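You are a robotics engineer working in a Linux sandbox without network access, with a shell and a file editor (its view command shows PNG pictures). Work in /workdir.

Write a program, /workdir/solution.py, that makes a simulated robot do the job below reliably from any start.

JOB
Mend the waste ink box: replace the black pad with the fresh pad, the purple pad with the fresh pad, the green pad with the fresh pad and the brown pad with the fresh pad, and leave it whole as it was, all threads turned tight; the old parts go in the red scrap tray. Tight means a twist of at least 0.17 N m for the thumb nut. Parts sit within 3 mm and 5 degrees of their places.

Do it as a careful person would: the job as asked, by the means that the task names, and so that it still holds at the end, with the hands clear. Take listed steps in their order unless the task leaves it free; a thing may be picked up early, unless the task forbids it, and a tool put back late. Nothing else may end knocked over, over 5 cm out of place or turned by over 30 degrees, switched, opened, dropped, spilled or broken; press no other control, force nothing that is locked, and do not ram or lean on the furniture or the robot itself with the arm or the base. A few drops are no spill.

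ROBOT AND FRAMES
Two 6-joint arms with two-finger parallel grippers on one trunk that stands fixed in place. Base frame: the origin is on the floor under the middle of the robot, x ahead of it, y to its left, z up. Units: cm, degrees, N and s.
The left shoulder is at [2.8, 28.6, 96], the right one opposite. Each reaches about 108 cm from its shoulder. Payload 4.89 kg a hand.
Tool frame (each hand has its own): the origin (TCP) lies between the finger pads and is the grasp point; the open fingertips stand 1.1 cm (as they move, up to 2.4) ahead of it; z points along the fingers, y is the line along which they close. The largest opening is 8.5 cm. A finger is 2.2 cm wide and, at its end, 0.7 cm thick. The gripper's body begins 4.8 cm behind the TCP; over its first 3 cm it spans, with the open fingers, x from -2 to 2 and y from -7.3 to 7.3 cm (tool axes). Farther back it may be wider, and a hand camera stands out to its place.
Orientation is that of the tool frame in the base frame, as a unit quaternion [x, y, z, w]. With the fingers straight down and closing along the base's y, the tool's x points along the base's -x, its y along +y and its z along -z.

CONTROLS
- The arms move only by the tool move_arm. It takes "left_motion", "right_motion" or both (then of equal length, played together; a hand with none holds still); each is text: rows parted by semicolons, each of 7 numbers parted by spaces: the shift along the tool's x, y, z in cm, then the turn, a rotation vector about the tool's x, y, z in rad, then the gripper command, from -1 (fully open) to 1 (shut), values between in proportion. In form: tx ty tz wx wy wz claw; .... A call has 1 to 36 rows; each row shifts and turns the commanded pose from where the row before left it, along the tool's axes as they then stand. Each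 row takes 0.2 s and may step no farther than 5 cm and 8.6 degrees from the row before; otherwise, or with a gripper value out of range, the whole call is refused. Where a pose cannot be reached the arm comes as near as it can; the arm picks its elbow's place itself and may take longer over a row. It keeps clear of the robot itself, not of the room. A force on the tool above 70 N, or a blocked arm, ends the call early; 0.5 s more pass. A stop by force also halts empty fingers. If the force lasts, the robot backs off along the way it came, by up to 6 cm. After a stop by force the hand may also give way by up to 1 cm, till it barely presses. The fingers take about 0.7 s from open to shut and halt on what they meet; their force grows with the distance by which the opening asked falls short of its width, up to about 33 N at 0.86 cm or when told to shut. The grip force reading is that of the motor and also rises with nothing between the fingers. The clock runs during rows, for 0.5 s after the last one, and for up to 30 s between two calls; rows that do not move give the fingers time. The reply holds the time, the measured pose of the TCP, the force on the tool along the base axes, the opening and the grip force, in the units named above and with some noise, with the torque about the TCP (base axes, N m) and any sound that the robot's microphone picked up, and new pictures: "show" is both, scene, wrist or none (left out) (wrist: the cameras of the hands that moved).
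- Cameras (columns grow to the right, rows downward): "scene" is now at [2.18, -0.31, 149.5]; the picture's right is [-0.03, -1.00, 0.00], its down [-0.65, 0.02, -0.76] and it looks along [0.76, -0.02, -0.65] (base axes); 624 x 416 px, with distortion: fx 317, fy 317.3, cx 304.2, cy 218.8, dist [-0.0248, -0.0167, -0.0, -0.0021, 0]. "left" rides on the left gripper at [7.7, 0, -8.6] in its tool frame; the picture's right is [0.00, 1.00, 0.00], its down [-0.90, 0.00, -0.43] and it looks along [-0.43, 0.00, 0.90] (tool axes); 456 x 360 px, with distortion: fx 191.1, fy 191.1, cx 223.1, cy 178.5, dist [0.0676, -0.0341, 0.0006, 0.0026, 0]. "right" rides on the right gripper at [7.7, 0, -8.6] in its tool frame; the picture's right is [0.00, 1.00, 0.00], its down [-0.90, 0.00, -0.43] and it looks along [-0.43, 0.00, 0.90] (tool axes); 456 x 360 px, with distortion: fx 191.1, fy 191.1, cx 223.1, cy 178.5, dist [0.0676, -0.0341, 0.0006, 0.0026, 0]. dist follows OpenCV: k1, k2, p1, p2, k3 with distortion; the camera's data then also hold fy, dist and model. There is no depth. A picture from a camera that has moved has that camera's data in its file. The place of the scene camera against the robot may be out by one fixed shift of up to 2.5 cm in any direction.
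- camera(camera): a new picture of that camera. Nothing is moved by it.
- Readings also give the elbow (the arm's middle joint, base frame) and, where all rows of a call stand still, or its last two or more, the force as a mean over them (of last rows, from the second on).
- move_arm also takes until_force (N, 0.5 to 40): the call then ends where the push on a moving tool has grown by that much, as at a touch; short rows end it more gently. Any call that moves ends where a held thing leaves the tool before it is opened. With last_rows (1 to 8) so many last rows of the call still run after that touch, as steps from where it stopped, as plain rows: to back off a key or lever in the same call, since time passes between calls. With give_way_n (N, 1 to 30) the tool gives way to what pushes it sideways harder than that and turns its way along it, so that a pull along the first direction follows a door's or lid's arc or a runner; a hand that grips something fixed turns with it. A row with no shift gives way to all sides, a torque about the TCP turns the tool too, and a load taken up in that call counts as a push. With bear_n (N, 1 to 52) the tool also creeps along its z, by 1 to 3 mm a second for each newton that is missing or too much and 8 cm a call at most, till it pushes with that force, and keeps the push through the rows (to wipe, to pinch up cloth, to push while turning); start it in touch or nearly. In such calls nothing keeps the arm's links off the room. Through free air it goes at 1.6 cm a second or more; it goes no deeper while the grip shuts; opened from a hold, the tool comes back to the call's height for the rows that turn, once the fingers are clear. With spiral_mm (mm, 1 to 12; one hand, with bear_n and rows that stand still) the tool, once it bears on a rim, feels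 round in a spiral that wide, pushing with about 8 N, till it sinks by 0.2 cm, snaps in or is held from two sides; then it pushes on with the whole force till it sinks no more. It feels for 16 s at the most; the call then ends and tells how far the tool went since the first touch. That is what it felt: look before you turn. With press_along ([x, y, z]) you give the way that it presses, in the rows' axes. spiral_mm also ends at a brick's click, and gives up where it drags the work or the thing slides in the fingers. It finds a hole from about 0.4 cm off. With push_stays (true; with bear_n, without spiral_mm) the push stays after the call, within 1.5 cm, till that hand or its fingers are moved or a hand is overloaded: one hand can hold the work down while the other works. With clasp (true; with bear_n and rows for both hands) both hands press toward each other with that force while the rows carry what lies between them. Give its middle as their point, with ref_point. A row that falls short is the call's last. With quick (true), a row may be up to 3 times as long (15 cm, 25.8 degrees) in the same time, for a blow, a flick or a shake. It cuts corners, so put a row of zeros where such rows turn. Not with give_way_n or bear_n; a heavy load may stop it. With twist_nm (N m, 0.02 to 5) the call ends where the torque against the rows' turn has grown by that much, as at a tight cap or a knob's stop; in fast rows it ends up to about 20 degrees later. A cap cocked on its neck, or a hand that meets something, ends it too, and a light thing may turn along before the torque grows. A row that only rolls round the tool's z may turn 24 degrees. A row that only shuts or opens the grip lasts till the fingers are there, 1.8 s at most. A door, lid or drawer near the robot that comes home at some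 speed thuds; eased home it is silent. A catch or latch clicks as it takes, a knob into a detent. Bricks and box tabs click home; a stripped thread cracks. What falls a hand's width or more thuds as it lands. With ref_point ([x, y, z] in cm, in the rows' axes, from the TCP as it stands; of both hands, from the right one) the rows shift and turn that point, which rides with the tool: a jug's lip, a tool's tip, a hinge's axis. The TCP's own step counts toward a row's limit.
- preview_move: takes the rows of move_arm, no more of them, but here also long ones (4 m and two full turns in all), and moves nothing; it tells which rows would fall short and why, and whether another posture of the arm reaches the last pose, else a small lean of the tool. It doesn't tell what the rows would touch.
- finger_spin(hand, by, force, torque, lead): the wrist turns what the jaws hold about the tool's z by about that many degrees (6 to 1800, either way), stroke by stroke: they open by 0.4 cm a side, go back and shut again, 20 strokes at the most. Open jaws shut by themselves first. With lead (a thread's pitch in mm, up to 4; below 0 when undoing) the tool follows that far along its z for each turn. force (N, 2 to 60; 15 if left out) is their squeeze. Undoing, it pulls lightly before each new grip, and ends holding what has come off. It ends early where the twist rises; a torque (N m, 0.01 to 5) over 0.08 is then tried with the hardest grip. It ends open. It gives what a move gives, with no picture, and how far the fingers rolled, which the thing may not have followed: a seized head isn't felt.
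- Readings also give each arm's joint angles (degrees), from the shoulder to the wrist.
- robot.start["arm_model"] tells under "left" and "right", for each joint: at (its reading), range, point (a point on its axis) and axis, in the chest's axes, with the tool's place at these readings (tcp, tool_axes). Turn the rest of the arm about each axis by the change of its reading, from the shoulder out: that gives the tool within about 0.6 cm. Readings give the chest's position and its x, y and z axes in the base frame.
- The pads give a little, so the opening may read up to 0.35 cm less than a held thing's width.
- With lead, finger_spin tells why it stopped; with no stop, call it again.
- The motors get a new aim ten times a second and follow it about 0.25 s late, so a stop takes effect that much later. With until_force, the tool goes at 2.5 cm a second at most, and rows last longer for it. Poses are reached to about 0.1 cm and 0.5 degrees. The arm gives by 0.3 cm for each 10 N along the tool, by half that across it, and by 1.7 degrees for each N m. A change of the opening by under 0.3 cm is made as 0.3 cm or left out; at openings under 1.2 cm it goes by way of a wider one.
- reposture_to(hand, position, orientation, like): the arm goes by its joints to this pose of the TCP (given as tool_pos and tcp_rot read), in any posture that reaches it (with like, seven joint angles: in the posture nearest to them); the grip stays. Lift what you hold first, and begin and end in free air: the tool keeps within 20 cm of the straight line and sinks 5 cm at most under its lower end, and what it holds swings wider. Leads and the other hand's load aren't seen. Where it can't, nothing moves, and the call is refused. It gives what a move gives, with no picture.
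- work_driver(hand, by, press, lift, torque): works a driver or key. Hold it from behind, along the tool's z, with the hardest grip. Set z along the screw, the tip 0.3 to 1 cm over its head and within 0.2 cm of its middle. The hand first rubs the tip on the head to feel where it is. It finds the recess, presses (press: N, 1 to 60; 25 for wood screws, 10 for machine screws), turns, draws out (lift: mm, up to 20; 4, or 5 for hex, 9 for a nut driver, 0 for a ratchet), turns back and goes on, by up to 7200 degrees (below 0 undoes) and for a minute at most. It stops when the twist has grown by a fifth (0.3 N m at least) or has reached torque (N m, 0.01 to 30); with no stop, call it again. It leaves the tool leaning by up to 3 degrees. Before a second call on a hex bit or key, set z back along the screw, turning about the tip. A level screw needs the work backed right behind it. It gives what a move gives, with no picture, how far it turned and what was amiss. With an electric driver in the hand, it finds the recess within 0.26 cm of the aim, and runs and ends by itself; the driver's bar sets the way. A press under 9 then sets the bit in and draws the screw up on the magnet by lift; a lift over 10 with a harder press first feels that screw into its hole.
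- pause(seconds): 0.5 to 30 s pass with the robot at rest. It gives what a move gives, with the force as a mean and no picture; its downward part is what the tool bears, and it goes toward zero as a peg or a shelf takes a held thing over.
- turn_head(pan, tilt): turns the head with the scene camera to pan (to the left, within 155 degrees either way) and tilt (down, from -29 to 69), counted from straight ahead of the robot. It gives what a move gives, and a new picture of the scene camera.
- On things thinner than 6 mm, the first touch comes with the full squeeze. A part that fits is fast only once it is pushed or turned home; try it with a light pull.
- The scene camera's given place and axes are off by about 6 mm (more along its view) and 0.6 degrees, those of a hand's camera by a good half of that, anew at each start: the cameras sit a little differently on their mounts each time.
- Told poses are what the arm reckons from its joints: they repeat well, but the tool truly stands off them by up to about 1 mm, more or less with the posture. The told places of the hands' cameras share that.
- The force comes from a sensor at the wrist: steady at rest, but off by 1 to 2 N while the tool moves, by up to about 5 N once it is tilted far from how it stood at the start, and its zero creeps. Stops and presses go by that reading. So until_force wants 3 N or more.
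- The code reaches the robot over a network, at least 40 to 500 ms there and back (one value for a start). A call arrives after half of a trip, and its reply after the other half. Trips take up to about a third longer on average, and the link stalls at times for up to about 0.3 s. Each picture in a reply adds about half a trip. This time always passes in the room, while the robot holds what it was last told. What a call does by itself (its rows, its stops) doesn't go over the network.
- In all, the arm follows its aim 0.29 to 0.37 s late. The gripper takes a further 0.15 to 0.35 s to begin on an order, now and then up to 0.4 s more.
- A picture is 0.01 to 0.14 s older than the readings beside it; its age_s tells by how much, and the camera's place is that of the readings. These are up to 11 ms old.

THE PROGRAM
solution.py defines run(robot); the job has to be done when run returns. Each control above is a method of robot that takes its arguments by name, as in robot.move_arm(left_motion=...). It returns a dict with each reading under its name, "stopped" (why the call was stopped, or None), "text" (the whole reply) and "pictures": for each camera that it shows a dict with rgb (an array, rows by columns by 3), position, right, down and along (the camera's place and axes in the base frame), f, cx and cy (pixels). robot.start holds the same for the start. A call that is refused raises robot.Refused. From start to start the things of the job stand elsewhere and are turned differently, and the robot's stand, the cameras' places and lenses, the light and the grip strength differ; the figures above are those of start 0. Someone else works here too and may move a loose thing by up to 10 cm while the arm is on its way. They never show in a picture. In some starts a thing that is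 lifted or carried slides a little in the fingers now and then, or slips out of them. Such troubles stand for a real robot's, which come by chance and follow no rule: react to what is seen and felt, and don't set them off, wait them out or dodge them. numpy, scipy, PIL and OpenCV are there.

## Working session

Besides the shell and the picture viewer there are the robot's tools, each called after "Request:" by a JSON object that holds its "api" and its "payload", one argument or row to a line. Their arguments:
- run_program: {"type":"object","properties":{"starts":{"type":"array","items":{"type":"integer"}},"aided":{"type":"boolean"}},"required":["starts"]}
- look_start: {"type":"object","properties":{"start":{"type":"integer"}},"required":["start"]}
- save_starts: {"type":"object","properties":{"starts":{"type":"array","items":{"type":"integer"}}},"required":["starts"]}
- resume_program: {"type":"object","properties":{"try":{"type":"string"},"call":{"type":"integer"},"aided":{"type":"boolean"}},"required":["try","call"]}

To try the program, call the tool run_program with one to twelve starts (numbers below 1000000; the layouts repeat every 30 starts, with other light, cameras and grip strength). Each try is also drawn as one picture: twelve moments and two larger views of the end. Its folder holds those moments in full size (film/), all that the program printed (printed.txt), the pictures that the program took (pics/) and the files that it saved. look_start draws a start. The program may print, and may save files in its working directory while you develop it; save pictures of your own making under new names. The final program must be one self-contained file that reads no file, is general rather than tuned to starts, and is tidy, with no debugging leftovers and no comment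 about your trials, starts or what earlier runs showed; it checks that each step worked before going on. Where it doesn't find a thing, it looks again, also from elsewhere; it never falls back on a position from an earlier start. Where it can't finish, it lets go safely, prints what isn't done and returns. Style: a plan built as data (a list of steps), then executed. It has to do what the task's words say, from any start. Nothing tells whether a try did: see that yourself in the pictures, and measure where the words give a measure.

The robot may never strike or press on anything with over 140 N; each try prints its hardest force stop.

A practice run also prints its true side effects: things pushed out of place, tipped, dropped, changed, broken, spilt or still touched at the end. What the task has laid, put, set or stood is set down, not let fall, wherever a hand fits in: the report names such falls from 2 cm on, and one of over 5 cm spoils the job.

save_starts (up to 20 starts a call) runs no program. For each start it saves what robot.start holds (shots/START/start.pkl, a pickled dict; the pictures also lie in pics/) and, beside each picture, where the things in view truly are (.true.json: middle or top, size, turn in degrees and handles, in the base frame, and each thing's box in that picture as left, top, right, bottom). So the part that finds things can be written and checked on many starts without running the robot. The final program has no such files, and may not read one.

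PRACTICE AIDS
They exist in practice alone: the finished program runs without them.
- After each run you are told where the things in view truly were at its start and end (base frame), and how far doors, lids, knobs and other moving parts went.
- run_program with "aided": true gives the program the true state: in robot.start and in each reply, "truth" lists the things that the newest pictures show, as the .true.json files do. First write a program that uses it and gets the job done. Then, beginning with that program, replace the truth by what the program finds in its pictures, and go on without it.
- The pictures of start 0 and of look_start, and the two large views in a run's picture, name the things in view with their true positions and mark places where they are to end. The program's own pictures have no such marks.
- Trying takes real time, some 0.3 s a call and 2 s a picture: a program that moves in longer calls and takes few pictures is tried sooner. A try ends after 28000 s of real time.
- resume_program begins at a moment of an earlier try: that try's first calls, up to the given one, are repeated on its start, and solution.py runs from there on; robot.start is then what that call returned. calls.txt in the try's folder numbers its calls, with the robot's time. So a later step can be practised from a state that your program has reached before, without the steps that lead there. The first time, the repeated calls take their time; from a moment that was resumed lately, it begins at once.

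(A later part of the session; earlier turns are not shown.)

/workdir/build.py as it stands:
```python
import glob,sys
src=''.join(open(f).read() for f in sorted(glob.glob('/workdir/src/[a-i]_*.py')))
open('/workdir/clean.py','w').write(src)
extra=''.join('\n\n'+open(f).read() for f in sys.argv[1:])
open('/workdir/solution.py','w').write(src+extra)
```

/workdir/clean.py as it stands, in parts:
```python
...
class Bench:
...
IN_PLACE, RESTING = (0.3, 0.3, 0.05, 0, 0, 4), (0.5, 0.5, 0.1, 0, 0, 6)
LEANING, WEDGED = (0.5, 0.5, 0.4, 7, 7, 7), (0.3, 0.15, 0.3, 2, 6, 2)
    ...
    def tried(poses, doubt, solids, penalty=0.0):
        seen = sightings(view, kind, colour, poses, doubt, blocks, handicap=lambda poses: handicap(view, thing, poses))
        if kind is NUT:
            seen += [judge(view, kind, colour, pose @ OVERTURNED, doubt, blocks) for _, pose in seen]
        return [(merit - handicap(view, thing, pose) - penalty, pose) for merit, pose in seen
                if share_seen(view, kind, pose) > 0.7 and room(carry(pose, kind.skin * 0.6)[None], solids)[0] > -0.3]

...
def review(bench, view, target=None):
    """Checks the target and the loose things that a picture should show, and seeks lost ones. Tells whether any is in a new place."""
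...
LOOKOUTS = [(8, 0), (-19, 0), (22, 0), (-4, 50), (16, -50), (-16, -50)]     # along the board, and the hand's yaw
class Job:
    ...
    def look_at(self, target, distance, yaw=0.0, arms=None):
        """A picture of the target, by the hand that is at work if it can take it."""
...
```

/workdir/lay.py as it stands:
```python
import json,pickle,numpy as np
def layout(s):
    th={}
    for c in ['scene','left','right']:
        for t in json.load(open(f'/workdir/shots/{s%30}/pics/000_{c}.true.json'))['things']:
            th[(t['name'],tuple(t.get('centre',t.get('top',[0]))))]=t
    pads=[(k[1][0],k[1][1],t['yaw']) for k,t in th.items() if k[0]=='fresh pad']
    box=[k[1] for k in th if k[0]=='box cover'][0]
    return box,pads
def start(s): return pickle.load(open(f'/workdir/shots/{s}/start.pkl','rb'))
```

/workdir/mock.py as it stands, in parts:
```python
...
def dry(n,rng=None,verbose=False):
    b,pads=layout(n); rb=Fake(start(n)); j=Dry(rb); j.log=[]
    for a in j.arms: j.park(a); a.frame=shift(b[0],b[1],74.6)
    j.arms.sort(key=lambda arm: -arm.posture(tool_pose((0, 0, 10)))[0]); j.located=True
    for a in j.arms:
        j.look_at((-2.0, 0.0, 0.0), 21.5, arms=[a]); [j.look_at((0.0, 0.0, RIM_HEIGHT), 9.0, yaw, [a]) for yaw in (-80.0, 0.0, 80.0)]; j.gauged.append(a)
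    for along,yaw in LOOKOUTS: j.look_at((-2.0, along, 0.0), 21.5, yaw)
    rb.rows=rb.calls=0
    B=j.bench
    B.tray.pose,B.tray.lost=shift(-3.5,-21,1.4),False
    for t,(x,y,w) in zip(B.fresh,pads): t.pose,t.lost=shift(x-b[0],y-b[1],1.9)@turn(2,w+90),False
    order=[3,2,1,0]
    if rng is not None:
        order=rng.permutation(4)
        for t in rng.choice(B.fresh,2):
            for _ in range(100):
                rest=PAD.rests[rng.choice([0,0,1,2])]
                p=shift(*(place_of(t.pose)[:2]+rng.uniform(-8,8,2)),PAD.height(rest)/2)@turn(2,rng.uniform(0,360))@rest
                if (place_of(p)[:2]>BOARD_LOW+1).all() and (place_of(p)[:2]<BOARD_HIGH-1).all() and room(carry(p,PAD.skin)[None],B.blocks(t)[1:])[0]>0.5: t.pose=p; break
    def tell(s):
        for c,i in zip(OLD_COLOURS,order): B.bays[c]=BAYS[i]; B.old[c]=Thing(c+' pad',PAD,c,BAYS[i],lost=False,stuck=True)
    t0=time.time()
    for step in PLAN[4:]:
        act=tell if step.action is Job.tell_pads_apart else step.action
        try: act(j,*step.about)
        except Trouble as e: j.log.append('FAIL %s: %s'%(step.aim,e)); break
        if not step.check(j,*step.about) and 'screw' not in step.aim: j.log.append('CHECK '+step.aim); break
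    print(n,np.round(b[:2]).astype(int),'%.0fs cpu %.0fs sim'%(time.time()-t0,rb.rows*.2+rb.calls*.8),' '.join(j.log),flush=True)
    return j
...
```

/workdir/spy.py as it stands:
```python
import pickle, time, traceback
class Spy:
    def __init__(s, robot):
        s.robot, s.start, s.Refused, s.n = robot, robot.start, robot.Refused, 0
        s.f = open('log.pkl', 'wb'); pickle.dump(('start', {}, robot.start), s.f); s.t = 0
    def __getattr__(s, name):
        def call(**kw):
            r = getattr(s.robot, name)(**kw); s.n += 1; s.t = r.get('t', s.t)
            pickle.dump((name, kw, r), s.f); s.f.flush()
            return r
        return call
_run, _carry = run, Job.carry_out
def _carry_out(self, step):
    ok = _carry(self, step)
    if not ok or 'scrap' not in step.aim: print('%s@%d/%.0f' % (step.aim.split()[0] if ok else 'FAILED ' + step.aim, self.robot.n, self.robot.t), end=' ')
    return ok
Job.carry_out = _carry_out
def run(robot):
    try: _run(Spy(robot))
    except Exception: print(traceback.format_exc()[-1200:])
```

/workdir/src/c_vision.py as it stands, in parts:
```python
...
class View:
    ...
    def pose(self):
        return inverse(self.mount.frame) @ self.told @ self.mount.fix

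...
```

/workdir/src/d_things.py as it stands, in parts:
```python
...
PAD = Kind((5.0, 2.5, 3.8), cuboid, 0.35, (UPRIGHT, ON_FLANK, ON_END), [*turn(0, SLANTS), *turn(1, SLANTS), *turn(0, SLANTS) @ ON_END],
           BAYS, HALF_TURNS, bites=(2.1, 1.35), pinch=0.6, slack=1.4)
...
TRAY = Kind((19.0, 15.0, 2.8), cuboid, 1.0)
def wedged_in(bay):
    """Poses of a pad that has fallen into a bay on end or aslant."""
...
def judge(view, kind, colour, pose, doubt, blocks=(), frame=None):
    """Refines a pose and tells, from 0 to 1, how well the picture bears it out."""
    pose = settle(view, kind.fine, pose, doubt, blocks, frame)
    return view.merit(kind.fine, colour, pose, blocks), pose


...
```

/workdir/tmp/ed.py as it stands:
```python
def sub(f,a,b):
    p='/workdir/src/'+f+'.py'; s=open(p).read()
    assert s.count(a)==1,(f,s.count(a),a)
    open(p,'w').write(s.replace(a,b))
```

```bash
cd /workdir; export OMP_NUM_THREADS=1 OPENBLAS_NUM_THREADS=1; cat tmp/ed.py - > tmp/e42.py <<'E'
sub('g_watch','''        found += [judge(view, kind, colour, seat, IN_PLACE, blocks) for seat in seats]
''','''        for seat in seats:
            found += [judge(view, kind, colour, seat, IN_PLACE, blocks)]
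            found += tried(wedged_in(seat), WEDGED, solids[1:], 0.05) if kind is PAD else []
''')
sub('g_watch','''            for bay in seats if kind is PAD else ():
                found += tried(wedged_in(bay), WEDGED, solids[1:], 0.05)
''','')
sub('h_job','''        """Looks over the board till it has found the needed things, and those lost lately: first where they last were."""
        wanted = [thing for thing in self.bench.things() if thing.sought or (thing.lost and thing in needed)]
        stations = [([thing], np.clip(thing.pose[1, 3], -24, 24), 0, 14.0) for thing in wanted if thing.pose is not None and thing.kind is not TRAY]
        for things, along, yaw, distance in stations + [(wanted, *lookout, 21.5) for lookout in LOOKOUTS]:
            if any(thing.lost or thing.sought for thing in things):
                review(self.bench, self.look_at((-2.0, along, 0.0), distance, yaw))
        for thing in wanted:
            thing.sought = False
''','''        """Looks over the board till it has found the needed things, and those lost lately: first where they last were.

        After a search in vain, the next one is made from other places."""
        wanted = [thing for thing in self.bench.things() if thing.sought or (thing.lost and thing in needed)]
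        stations = [([thing], thing.pose[1, 3], 0, 14.0) for thing in wanted if thing.pose is not None and thing.kind is not TRAY]
        aside, turned, height = SEARCH_VARIANTS[self.vain_searches % len(SEARCH_VARIANTS)]
        for things, along, yaw, distance in stations + [(wanted, *lookout, height) for lookout in LOOKOUTS]:
            if any(thing.lost or thing.sought for thing in things):
                review(self.bench, self.look_at((-2.0, np.clip(along + aside, -24, 24), 0.0), distance, yaw + turned))
        self.vain_searches += any(thing.lost or thing.sought for thing in wanted)
        for thing in wanted:
            thing.sought = False
''')
sub('h_job','''LOOKOUTS = [(8, 0), (-19, 0), (22, 0), (-4, 50), (16, -50), (-16, -50)]     # along the board, and the hand's yaw
''','''LOOKOUTS = [(8, 0), (-19, 0), (22, 0), (-4, 50), (16, -50), (-16, -50)]     # along the board, and the hand's yaw
SEARCH_VARIANTS = [(0, 0, 21.5), (4, 25, 15.0), (-4, -25, 15.0)]            # changes to these, and the hand's distance
''')
sub('h_job','''        self.gauged = []
''','''        self.gauged = []
        self.vain_searches = 0
''')
E
python3 tmp/e42.py && python3 build.py spy.py && sed -i 's/    for along,yaw in LOOKOUTS: j.look_at((-2.0, along, 0.0), 21.5, yaw)/    for (da,dy,h) in SEARCH_VARIANTS:\n        for along,yaw in LOOKOUTS: j.look_at((-2.0, np.clip(along+da,-24,24), 0.0), h, yaw+dy)\n        for along in range(-24,25,8): j.look_at((-2.0, along, 0.0), 14.0, dy)/' mock.py && (timeout 570 python3 mock.py "range(0,30,2)" > tmp/m1.txt 2>&1 & timeout 570 python3 mock.py "range(1,30,2)" 3 > tmp/m2.txt 2>&1; wait; cut -c1-170 tmp/m1.txt tmp/m2.txt)
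```

```text
0 [87 -3] 13s cpu 354s sim R:yel(-7,-9)0 L:blu(2,17)7 R:bla(-10,-20)14 R:whi(0,5)14 R:pur(-3,-17)7 R:whi(0,2)7 R:gre(1,-20)0 R:whi(0,-2)21 R:bro(-6,-24)0 L:whi(0,-5)21 L:
2 [87  2] 11s cpu 389s sim L:yel(-7,-9)0 L:blu(-6,15)7 L:bla(-10,-20)14 L:whi(0,5)0 L:pur(-6,-20)14 L:whi(0,2)7 R:gre(0,-17)7 L:whi(0,-2)7 R:bro(0,-20)7 L*whi(-10,-2)0 L:
4 [ 77 -13] 11s cpu 334s sim R:yel(-7,-9)0 R:blu(-8,16)0 R:bla(-10,-20)0 R:whi(0,5)0 R:pur(-6,-20)0 R:whi(0,2)0 R:gre(-3,-20)0 R:whi(0,-2)0 R:bro(1,-20)0 R:whi(0,-5)7 R:b
6 [87 -3] 10s cpu 343s sim R:yel(-7,-9)0 R:blu(-11,22)14 R:bla(-10,-20)14 R:whi(0,5)14 R:pur(-3,-17)7 R:whi(0,2)7 R:gre(1,-20)0 R:whi(0,-2)14 R:bro(-6,-24)0 L:whi(0,-5)21
8 [82 -3] 10s cpu 354s sim R:yel(-7,-9)0 R:blu(-10,2)0 R:bla(-6,-17)0 R:whi(0,5)14 R:pur(-1,-20)0 R:whi(0,2)14 R:gre(3,-20)0 L:whi(0,-2)7 R:bro(-5,-24)0 L:whi(0,-5)7 R:bl
10 [87 -8] 10s cpu 329s sim R:yel(-7,-9)0 R:blu(-6,17)7 R:bla(-10,-20)7 R:whi(0,5)7 R:pur(-6,-20)0 R:whi(0,2)0 R:gre(-3,-20)0 R:whi(0,-2)7 R:bro(1,-20)0 R:whi(0,-5)14 R:b
12 [77  7] 11s cpu 341s sim L:yel(-7,-9)0 L:blu(-11,1)0 L:bla(-6,-17)0 L:whi(0,5)0 L:pur(-1,-20)0 L:whi(0,2)0 L:gre(-6,-25)0 L:whi(0,-2)0 L:bro(2,-20)7 L:whi(0,-5)0 L:blu
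14 [77  7] 11s cpu 343s sim L:yel(-7,-9)0 L:blu(-2,20)7 L:bla(-6,-17)0 L:whi(0,5)0 L:pur(-1,-20)0 L:whi(0,2)0 L:gre(-6,-25)0 L:whi(0,-2)0 L:bro(2,-20)7 L:whi(0,-5)0 L:blu
16 [ 87 -13] 11s cpu 358s sim R:yel(-7,-9)0 R:blu(-11,1)0 R:bla(-10,-20)0 R:whi(0,5)0 R:pur(-6,-20)0 R:whi(0,2)0 R:gre(-3,-20)0 R:whi(0,-2)21 R:bro(1,-20)0 L*whi(-10,14)0
18 [77  7] 11s cpu 344s sim L:yel(-7,-9)0 L:blu(-7,11)0 L:bla(-6,-17)0 L:whi(0,5)0 L:pur(-1,-20)0 L:whi(0,2)0 L:gre(-6,-25)0 L:whi(0,-2)0 L:bro(2,-20)7 L:whi(0,-5)7 L:blu
20 [82  2] 10s cpu 353s sim L:yel(-7,-9)0 L:blu(-6,14)0 L:bla(-6,-17)7 L:whi(0,5)0 L:pur(-7,-20)7 L:whi(0,2)0 L:gre(-1,-20)14 L:whi(0,-2)0 R:bro(3,-20)0 L:whi(0,-5)0 L:bl
22 [82  2] 10s cpu 348s sim L:yel(-7,-9)0 L:blu(2,22)0 L:bla(-6,-17)7 L:whi(0,5)0 L:pur(-7,-20)7 L:whi(0,2)0 L:gre(-1,-20)14 L:whi(0,-2)0 R:bro(3,-20)0 L:whi(0,-5)0 L:blu
24 [87 -8] 10s cpu 327s sim R:yel(-7,-9)0 R:blu(-11,1)0 R:bla(-10,-20)7 R:whi(0,5)7 R:pur(-6,-20)0 R:whi(0,2)0 R:gre(-3,-20)0 R:whi(0,-2)14 R:bro(1,-20)0 R:whi(0,-5)14 R:
26 [77 -8] 11s cpu 330s sim R:yel(0,-11)0 R:blu(-10,15)0 R:bla(-10,-20)0 R:whi(0,5)0 R:pur(-6,-20)0 R:whi(0,2)0 R:gre(-3,-20)0 R:whi(0,-2)0 R:bro(1,-20)0 R:whi(0,-5)7 R:b
28 [87  2] 10s cpu 358s sim L:yel(-7,-9)0 L:blu(-2,14)7 L:bla(-10,-20)14 L:whi(0,5)0 L:pur(-6,-20)14 L:whi(0,2)7 R:gre(0,-17)7 L:whi(0,-2)7 R:bro(0,-20)7 R:whi(0,-5)7 L:b
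1 [ 82 -13] 12s cpu 331s sim R:yel(-7,-9)0 R:blu(-8,10)14 R:bla(-10,-20)0 R:whi(0,-5)0 R:pur(-6,-20)0 R:whi(0,-2)0 R:gre(-3,-20)0 R:whi(0,2)7 R:bro(1,-20)0 R:whi(0,5)7 R:
3 [82 -8] 12s cpu 364s sim R:yel(0,-11)0 R:blu(-10,3)0 R:bla(-10,-20)0 R:whi(0,5)0 R:pur(-6,-20)0 R:whi(0,-5)14 R:gre(-3,-20)0 L:whi(0,2)7 R:bro(1,-20)0 R*whi(-10,-8)45 R
5 [87 -3] 11s cpu 341s sim R:yel(-7,-9)0 R:blu(-11,21)14 R:bla(-6,-17)0 R:whi(0,-2)0 R:pur(-1,-20)7 R:whi(0,2)7 R:gre(3,-20)14 L:whi(0,5)7 R:bro(-5,-24)0 R:whi(0,-5)14 R:
7 [77  2] 13s cpu 395s sim L:yel(-7,-9)0 L:blu(-7,11)7 L:bla(-6,-17)0 L:whi(0,2)0 L:pur(-6,-20)0 L:whi(0,-2)0 L:gre(-1,-20)7 L*whi(-10,2)45 L:whi(0,5)0 L:bro(-7,-25)7 L*w
9 [87  2] 10s cpu 358s sim L:yel(-7,-9)0 L:blu(-11,10)7 L:bla(-10,-20)14 L:whi(0,5)0 L:pur(-6,-20)14 L:whi(0,2)7 R:gre(0,-17)7 L:whi(0,-5)14 R:bro(0,-20)7 L:whi(0,-2)14 L
11 [82 -3] 35s cpu 445s sim R:yel(-7,-9)0 R:blu(-4,14)0 R:bla(-6,-17)0 R:whi(0,-5)14 R:pur(-1,-20)0 R*whi(-10,4)45 R:whi(0,5)0 R:gre(3,-20)0 L*whi(-10,2)0 R:whi(0,2)0 R:b
13 [87 -8] 12s cpu 375s sim R:yel(-7,-9)0 R:blu(-8,16)0 R:bla(-10,-20)7 R:whi(0,5)7 R:pur(-6,-20)0 R:whi(0,-2)7 R:gre(-3,-20)0 L:whi(0,2)14 R:bro(1,-20)0 L*whi(-10,-2)45 
15 [82 -8] 13s cpu 390s sim R:yel(-7,-9)0 R:blu(-8,20)0 R:bla(-10,-20)0 R:whi(0,-5)0 R:pur(-6,-20)0 R:whi(0,-2)21 R:gre(-3,-20)0 R*whi(-10,2)0 R:whi(0,2)0 R:bro(1,-20)0 R
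17 [82  2] 11s cpu 363s sim L:yel(-7,-9)0 L:blu(-10,2)0 L:bla(-6,-17)7 L:whi(0,-5)0 L:pur(-7,-20)7 L:whi(0,-2)0 L:gre(-1,-20)14 L:whi(0,2)0 L:bro(-8,-24)14 L*whi(-10,14)4
19 [82  2] 10s cpu 358s sim L:yel(-7,-9)0 L:blu(-7,14)0 L:bla(-6,-17)7 L:whi(0,5)0 L:pur(-7,-20)7 L:whi(0,-2)0 L:gre(-1,-20)14 L:whi(0,2)0 R:bro(3,-20)0 L:whi(0,-5)7 L:bl
21 [77 -8] 11s cpu 363s sim R:yel(-7,-9)0 R:blu(-11,2)0 R:bla(-10,-20)0 R:whi(0,2)0 R:pur(-6,-20)0 R:whi(0,5)7 R:gre(-3,-20)0 R*whi(2,14)0 R:whi(0,-5)0 R:bro(1,-20)0 R:wh
23 [87  2] 12s cpu 410s sim L:yel(-7,-9)0 L:blu(-11,20)7 L:bla(-10,-20)14 L:whi(0,5)0 L:pur(-6,-20)14 L:whi(0,-2)7 R:gre(0,-17)7 L*whi(-10,-2)45 L:whi(0,-5)14 R:bro(0,-20
25 [87 -3] 11s cpu 375s sim R:yel(-7,-9)0 R:blu(-10,2)7 R:bla(-10,-20)7 R:whi(0,2)7 R:pur(-3,-17)0 R:whi(0,-2)21 R:gre(1,-20)0 L:whi(0,-5)21 R:bro(-6,-24)14 L*whi(-10,14)
27 [87  2] 11s cpu 383s sim L:yel(-7,-9)0 L:blu(-11,1)7 L:bla(-10,-20)14 L:whi(0,-2)7 L:pur(-6,-20)14 L:whi(0,5)7 R:gre(0,-17)7 L:whi(0,-5)14 R:bro(0,-20)14 L*whi(-10,14)
29 [82  2] 11s cpu 373s sim L:yel(-7,-9)0 L:blu(0,14)0 L:bla(-6,-17)7 L:whi(0,-5)0 L:pur(-7,-20)7 L:whi(0,5)0 L:gre(-1,-20)14 L:whi(0,-2)7 L:bro(-8,-24)14 L*whi(-10,2)45 
```

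```bash
cd /workdir; export OMP_NUM_THREADS=1 OPENBLAS_NUM_THREADS=1; grep -c FAIL tmp/m1.txt tmp/m2.txt; grep -l regauge *.py; cat st.py rp.py tr.py; (timeout 3000 python3 ev10.py > tmp/ev10.txt 2>&1 &)
```

```text
tmp/m1.txt:0
tmp/m2.txt:0
clean.py
mock.py
solution.py
tr.py
# replays a run up to a call and returns (module, job, replay)
import rp,sys,numpy as np
def upto(run,n,own=True,hook=None):
    log=rp.read(run)[:n+1]; m=rp.source(run if own else None); rb=rp.Replay(log); job=[]
    init=m.Job.__init__
    def ini(s,r): init(s,r); job.append(s)
    m.Job.__init__=ini
    if hook: hook(m,rb,job)
    try: m.run(rb)
    except rp.End as e: pass
    return m,job[0],rb
def state(m,j):
    for t in j.bench.things():
        print(' ',t.colour,'lost' if t.lost else '','held' if t.held else '',None if t.pose is None else (np.round(m.place_of(t.pose),2).tolist(),np.round(m.Rotation.from_matrix(t.pose[:3,:3]).as_euler('ZYX',degrees=True),1).tolist()))
# offline replay of a logged run, with the source that the run used (or the present one)
import sys,pickle,glob,types,numpy as np,cv2
def read(run):
    f=open(glob.glob(f'/workdir/runs/{run}/log.pkl')[0],'rb'); out=[]
    while True:
        try: out.append(pickle.load(f))
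        except EOFError: return out
def source(run=None):
    src=open(f'/workdir/runs/{run}/solution.py').read().split('import pickle, time, traceback')[0] if run else open('/workdir/clean.py').read()
    m=types.ModuleType('sol'); sys.modules['sol']=m; m.print=lambda *a,**k:None; exec(compile(src,'sol','exec'),m.__dict__); return m
class End(BaseException): pass
class Replay:
    class Refused(Exception): pass
    def __init__(s,log): s.log=log; s.n=0; s.start=log[0][2]; s.truth=[]
    def __getattr__(s,name):
        def call(**kw):
            s.n+=1
            if s.n>=len(s.log): raise End('end of log')
            nm,k,r=s.log[s.n]
            if nm!=name or set(k)!=set(kw): raise End(f'diverged at {s.n}: {nm} {list(k)} / {name} {list(kw)}')
            if r.get('pictures'): s.truth=r.get('truth',[])
            s.last=r
            return r
        return call
def brief(log,a,b):
    from scipy.spatial.transform import Rotation as R
    for i in range(a,min(b+1,len(log))):
        nm,k,r=log[i]; h='left' if 'left_motion' in k else 'right'
        if nm!='move_arm': print(i,nm); continue
        rows=k[h+'_motion'].split(';'); e=(R.from_quat(r[h+'_tcp_rot'])*R.from_quat([0,1,0,0]).inv()).as_euler('ZYX',degrees=True)
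        ex=[f'{a}={v}' for a,v in r.items() if not a.startswith(('left_','right_','chest','head')) and 'joints allow' not in a and a not in('t','text','pictures','stopped','truth')]
        print(i,'%.0f'%r['t'],h[0],len(rows),{a:v for a,v in k.items() if 'motion' not in a} or '',r[h+'_tool_pos'],'%.1f %.1f %.1f'%tuple(e),'F',r[h+'_wrist_force'],'Tz',r[h+'_torque'][2],'w %.2f/%.2f'%(r[h+'_width'],(1-float(rows[-1].split()[6]))*4.25),'gf',r[h+'_grasp_force'],(r['stopped'] or '')[:150],*ex)
def draw(m,v,items=(),s=2,crop=None,gamma=0.7):
    im=cv2.resize((255*(v.rgb[:,:,::-1]/255)**gamma).astype(np.uint8),None,fx=s,fy=s,interpolation=cv2.INTER_CUBIC)
    for shape,pose,blocks in items:
        p,a,f,seen=v.facing_edges(shape,pose,blocks)
        for q in v.pixels(p[seen]): cv2.circle(im,tuple(np.round((q+.5)*s*16-8).astype(int)),14,(0,255,0),-1,cv2.LINE_AA,4)
    if crop: im=im[crop[1]*s:crop[3]*s,crop[0]*s:crop[2]*s]
    return im
def sheet(ims,cols,out='/workdir/tmp/a.png'):
    ims=list(ims)
    while len(ims)%cols: ims.append(ims[0]*0)
    cv2.imwrite(out,np.vstack([np.hstack(ims[i:i+cols]) for i in range(0,len(ims),cols)]))
def pics(log,ns,s=1.5,cols=3):
    ims=[]
    for n in ns:
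        p=list(log[n][2]['pictures'].values())[0]
        im=cv2.resize((255*(np.asarray(p['rgb'])[:,:,::-1]/255)**.7).astype(np.uint8),(int(456*s),int(360*s)),interpolation=cv2.INTER_CUBIC); cv2.putText(im,str(n),(3,16),0,.6,(0,255,255),1); ims.append(im)
    sheet(ims,cols)
def trace(run,own=True,lo=0,hi=9999,show=(),quiet=False):
    log=read(run); m=source(run if own else None); rb=Replay(log); ims=[]; rec=[]
    review=m.Job.review; judge=m.judge; depth=[0]; notes=[]
    def j(view,kind,colour,pose,doubt,blocks=()):
        r=judge(view,kind,colour,pose,doubt,blocks)
        if sys._getframe(1).f_code.co_name=='review': notes.append((colour,r[0],r[1]))
        return r
    m.judge=j
    def err(view,colour,pose):
        name={'white':'fresh pad','blue':'box cover','yellow':'thumb nut','red':'scrap tray'}.get(colour,colour+' pad')
        p=m.place_of(view.mount.frame@pose); c=[np.array(t['centre']) for t in rb.truth if t['name']==name]
        return min((p-x for x in c),key=np.linalg.norm) if c else np.full(3,np.nan)
    def rv(self,view,target=None):
        notes.clear(); was=[t for t in self.bench.things() if t.lost]
        r=review(self,view,target)
        for c,me,p in notes: rec.append((rb.n,c,me,err(view,c,p),target is not None and target.colour==c and m.gap(target.pose,p)<1))
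        if lo<=rb.n<=hi and not quiet:
            print(rb.n,'moved' if r else '',' '.join('%s%s %.2f/%.2f'%('*' if target and target.colour==c and m.gap(target.pose,p)<1 else '',c[:3],me,np.linalg.norm(err(view,c,p))) for c,me,p in notes),
              *['LOST '+t.colour for t in self.bench.things() if t.lost],*['FOUND %s %.2f'%(t.colour,np.linalg.norm(err(view,t.colour,t.pose))) for t in was if not t.lost])
        if rb.n in show: ims.append(draw(m,view,[(t.kind.fine,t.pose,self.bench.blocks(t)) for t in self.bench.things() if t.pose is not None and not t.held]))
        if rb.n>hi: raise End('')
        return r
    m.Job.review=rv
    try: m.run(rb)
    except End as e: print(e)
    if ims: sheet(ims,2)
    return rec
# trace of a run: beliefs against the truth. usage: tr.py RUN lo hi
import rp,sys,pickle,numpy as np
from st import *
NAMES={'white':'fresh pad','blue':'box cover','yellow':'thumb nut','red':'scrap tray'}
def trace(run,lo=0,hi=9999,own=True):
    out=[]; ds=[]
    def hook(m,rb,job):
        def true(t,P):
            c=[x for x in rb.last.get('truth',[]) if x['name']==NAMES.get(t.colour,t.colour+' pad')]
            if not c: return None
            return min(c,key=lambda x:np.linalg.norm(np.array(x['centre'])-P[:3,3]))
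        def say(*a):
            if lo<=rb.n<=hi: out.append('%d '%rb.n+' '.join(map(str,a)))
        send=m.Arm.send; last=[None]
        def snd(arm,steps,**how):
            load,hold=arm.load,arm.hold
            try: return send(arm,steps,**how)
            finally:
                if load and rb.n<len(rb.log):
                    P=arm.frame@arm.tool@hold; x=true(load,P); r=rb.last
                    if x:
                        d=np.array(x['centre'])-P[:3,3]
                        if last[0] is None or last[0][0] is not load: last[0]=(load,np.zeros(3),0)
                        tl=round(float(np.degrees(np.arccos(np.abs(P[2,:3]).max().clip(0,1)))))
                        if np.linalg.norm(d-last[0][1])>0.35 or abs(x['tilt']-tl-last[0][2])>4:
                            say('load',load.colour,'off',np.round(d,1).tolist(),'tilt',x['tilt'],'/',tl,'w',arm.reading('width'),'gf',arm.reading('grasp_force'),'z %.1f'%(arm.tool@hold)[2,3]); last[0]=(load,d,x['tilt']-tl)
                    if r['stopped'] and 'until_force' not in how and 'bear_n' not in how: say('STOP',r['stopped'][:110])
                    if 'bear_n' in how: say('spiral',(r['stopped'] or '')[:120])
        m.Arm.send=snd
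        rev=m.review
        def rv(bench,view,target=None):
            was={t:(t.lost,t.pose) for t in bench.things()}
            r=rev(bench,view,target); s=[]
            for t,(l,p) in was.items():
                if t.lost!=l or (p is not None and (m.gap(p,t.pose)>0.6 or m.angle_between(p,t.pose)>8)) or (t is target and r):
                    P=view.mount.frame@t.pose; x=true(t,P)
                    s.append('%s%s %s %s err %s'%('*'*(t is target),t.colour,'LOST' if t.lost else 'found' if l else 'moved',np.round(m.place_of(t.pose),1).tolist(),x and '%.1f t%s'%(np.linalg.norm(np.array(x['centre'])-P[:3,3]),x['tilt'])))
                elif t is target:
                    P=view.mount.frame@t.pose; x=true(t,P)
                    if x and np.linalg.norm(np.array(x['centre'])-P[:3,3])>0.4: s.append('*%s UNSEEN err %s t%s'%(t.colour,np.round(np.array(x['centre'])-P[:3,3],1).tolist(),x['tilt']))
            if s: say('; '.join(s))
            return r
        m.review=rv
        if hasattr(m,'regauge'):
            rg=m.regauge
            def g(bench,view,arm):
                h=arm.hold; r=rg(bench,view,arm)
                if r: say('regauged',np.round(m.place_of(arm.tool@arm.hold)-m.place_of(arm.tool@h),1).tolist(),'%.0f deg'%m.angle_between(h,arm.hold))
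                return r
            m.regauge=g
        pk=m.Job.pick
        def pick(s,move):
            T=move.thing.pose@m.inverse(move.hold); E=move.place@m.inverse(move.hold)
            say('PICK',move.arm.side[0],move.thing.colour,np.round(m.place_of(move.thing.pose),1).tolist(),'up%d'%np.abs(move.thing.pose[2,:3]).argmax(),'w',move.width,'tilt %.0f->%.0f'%tuple(np.degrees(np.arccos(-np.array([T[2,2],E[2,2]]).clip(-1,1)))),'to',np.round(m.place_of(move.place),1).tolist())
            return pk(s,move)
        m.Job.pick=pick
        lw=m.Job.lower
        def lower(s,arm,end,slow=0.0,beyond=0.0):
            r=lw(s,arm,end,slow,beyond)
            if r>0.3 and (arm.load or not beyond): say('left %.2f'%r,arm.load and arm.load.colour,np.round(m.place_of(end),1).tolist())
            return r
        m.Job.lower=lower
        m.print=lambda *a,**k:say(*a)
    upto(run,hi,own,hook)
    return out
def job(a):
    a=a.split(':'); return a[0]+'\n'+'\n'.join(trace(a[0],*map(int,a[1:])))
if __name__=='__main__':
    from multiprocessing import Pool
    for s in Pool(2).imap(job,sys.argv[1:]): print(s,flush=True)
```

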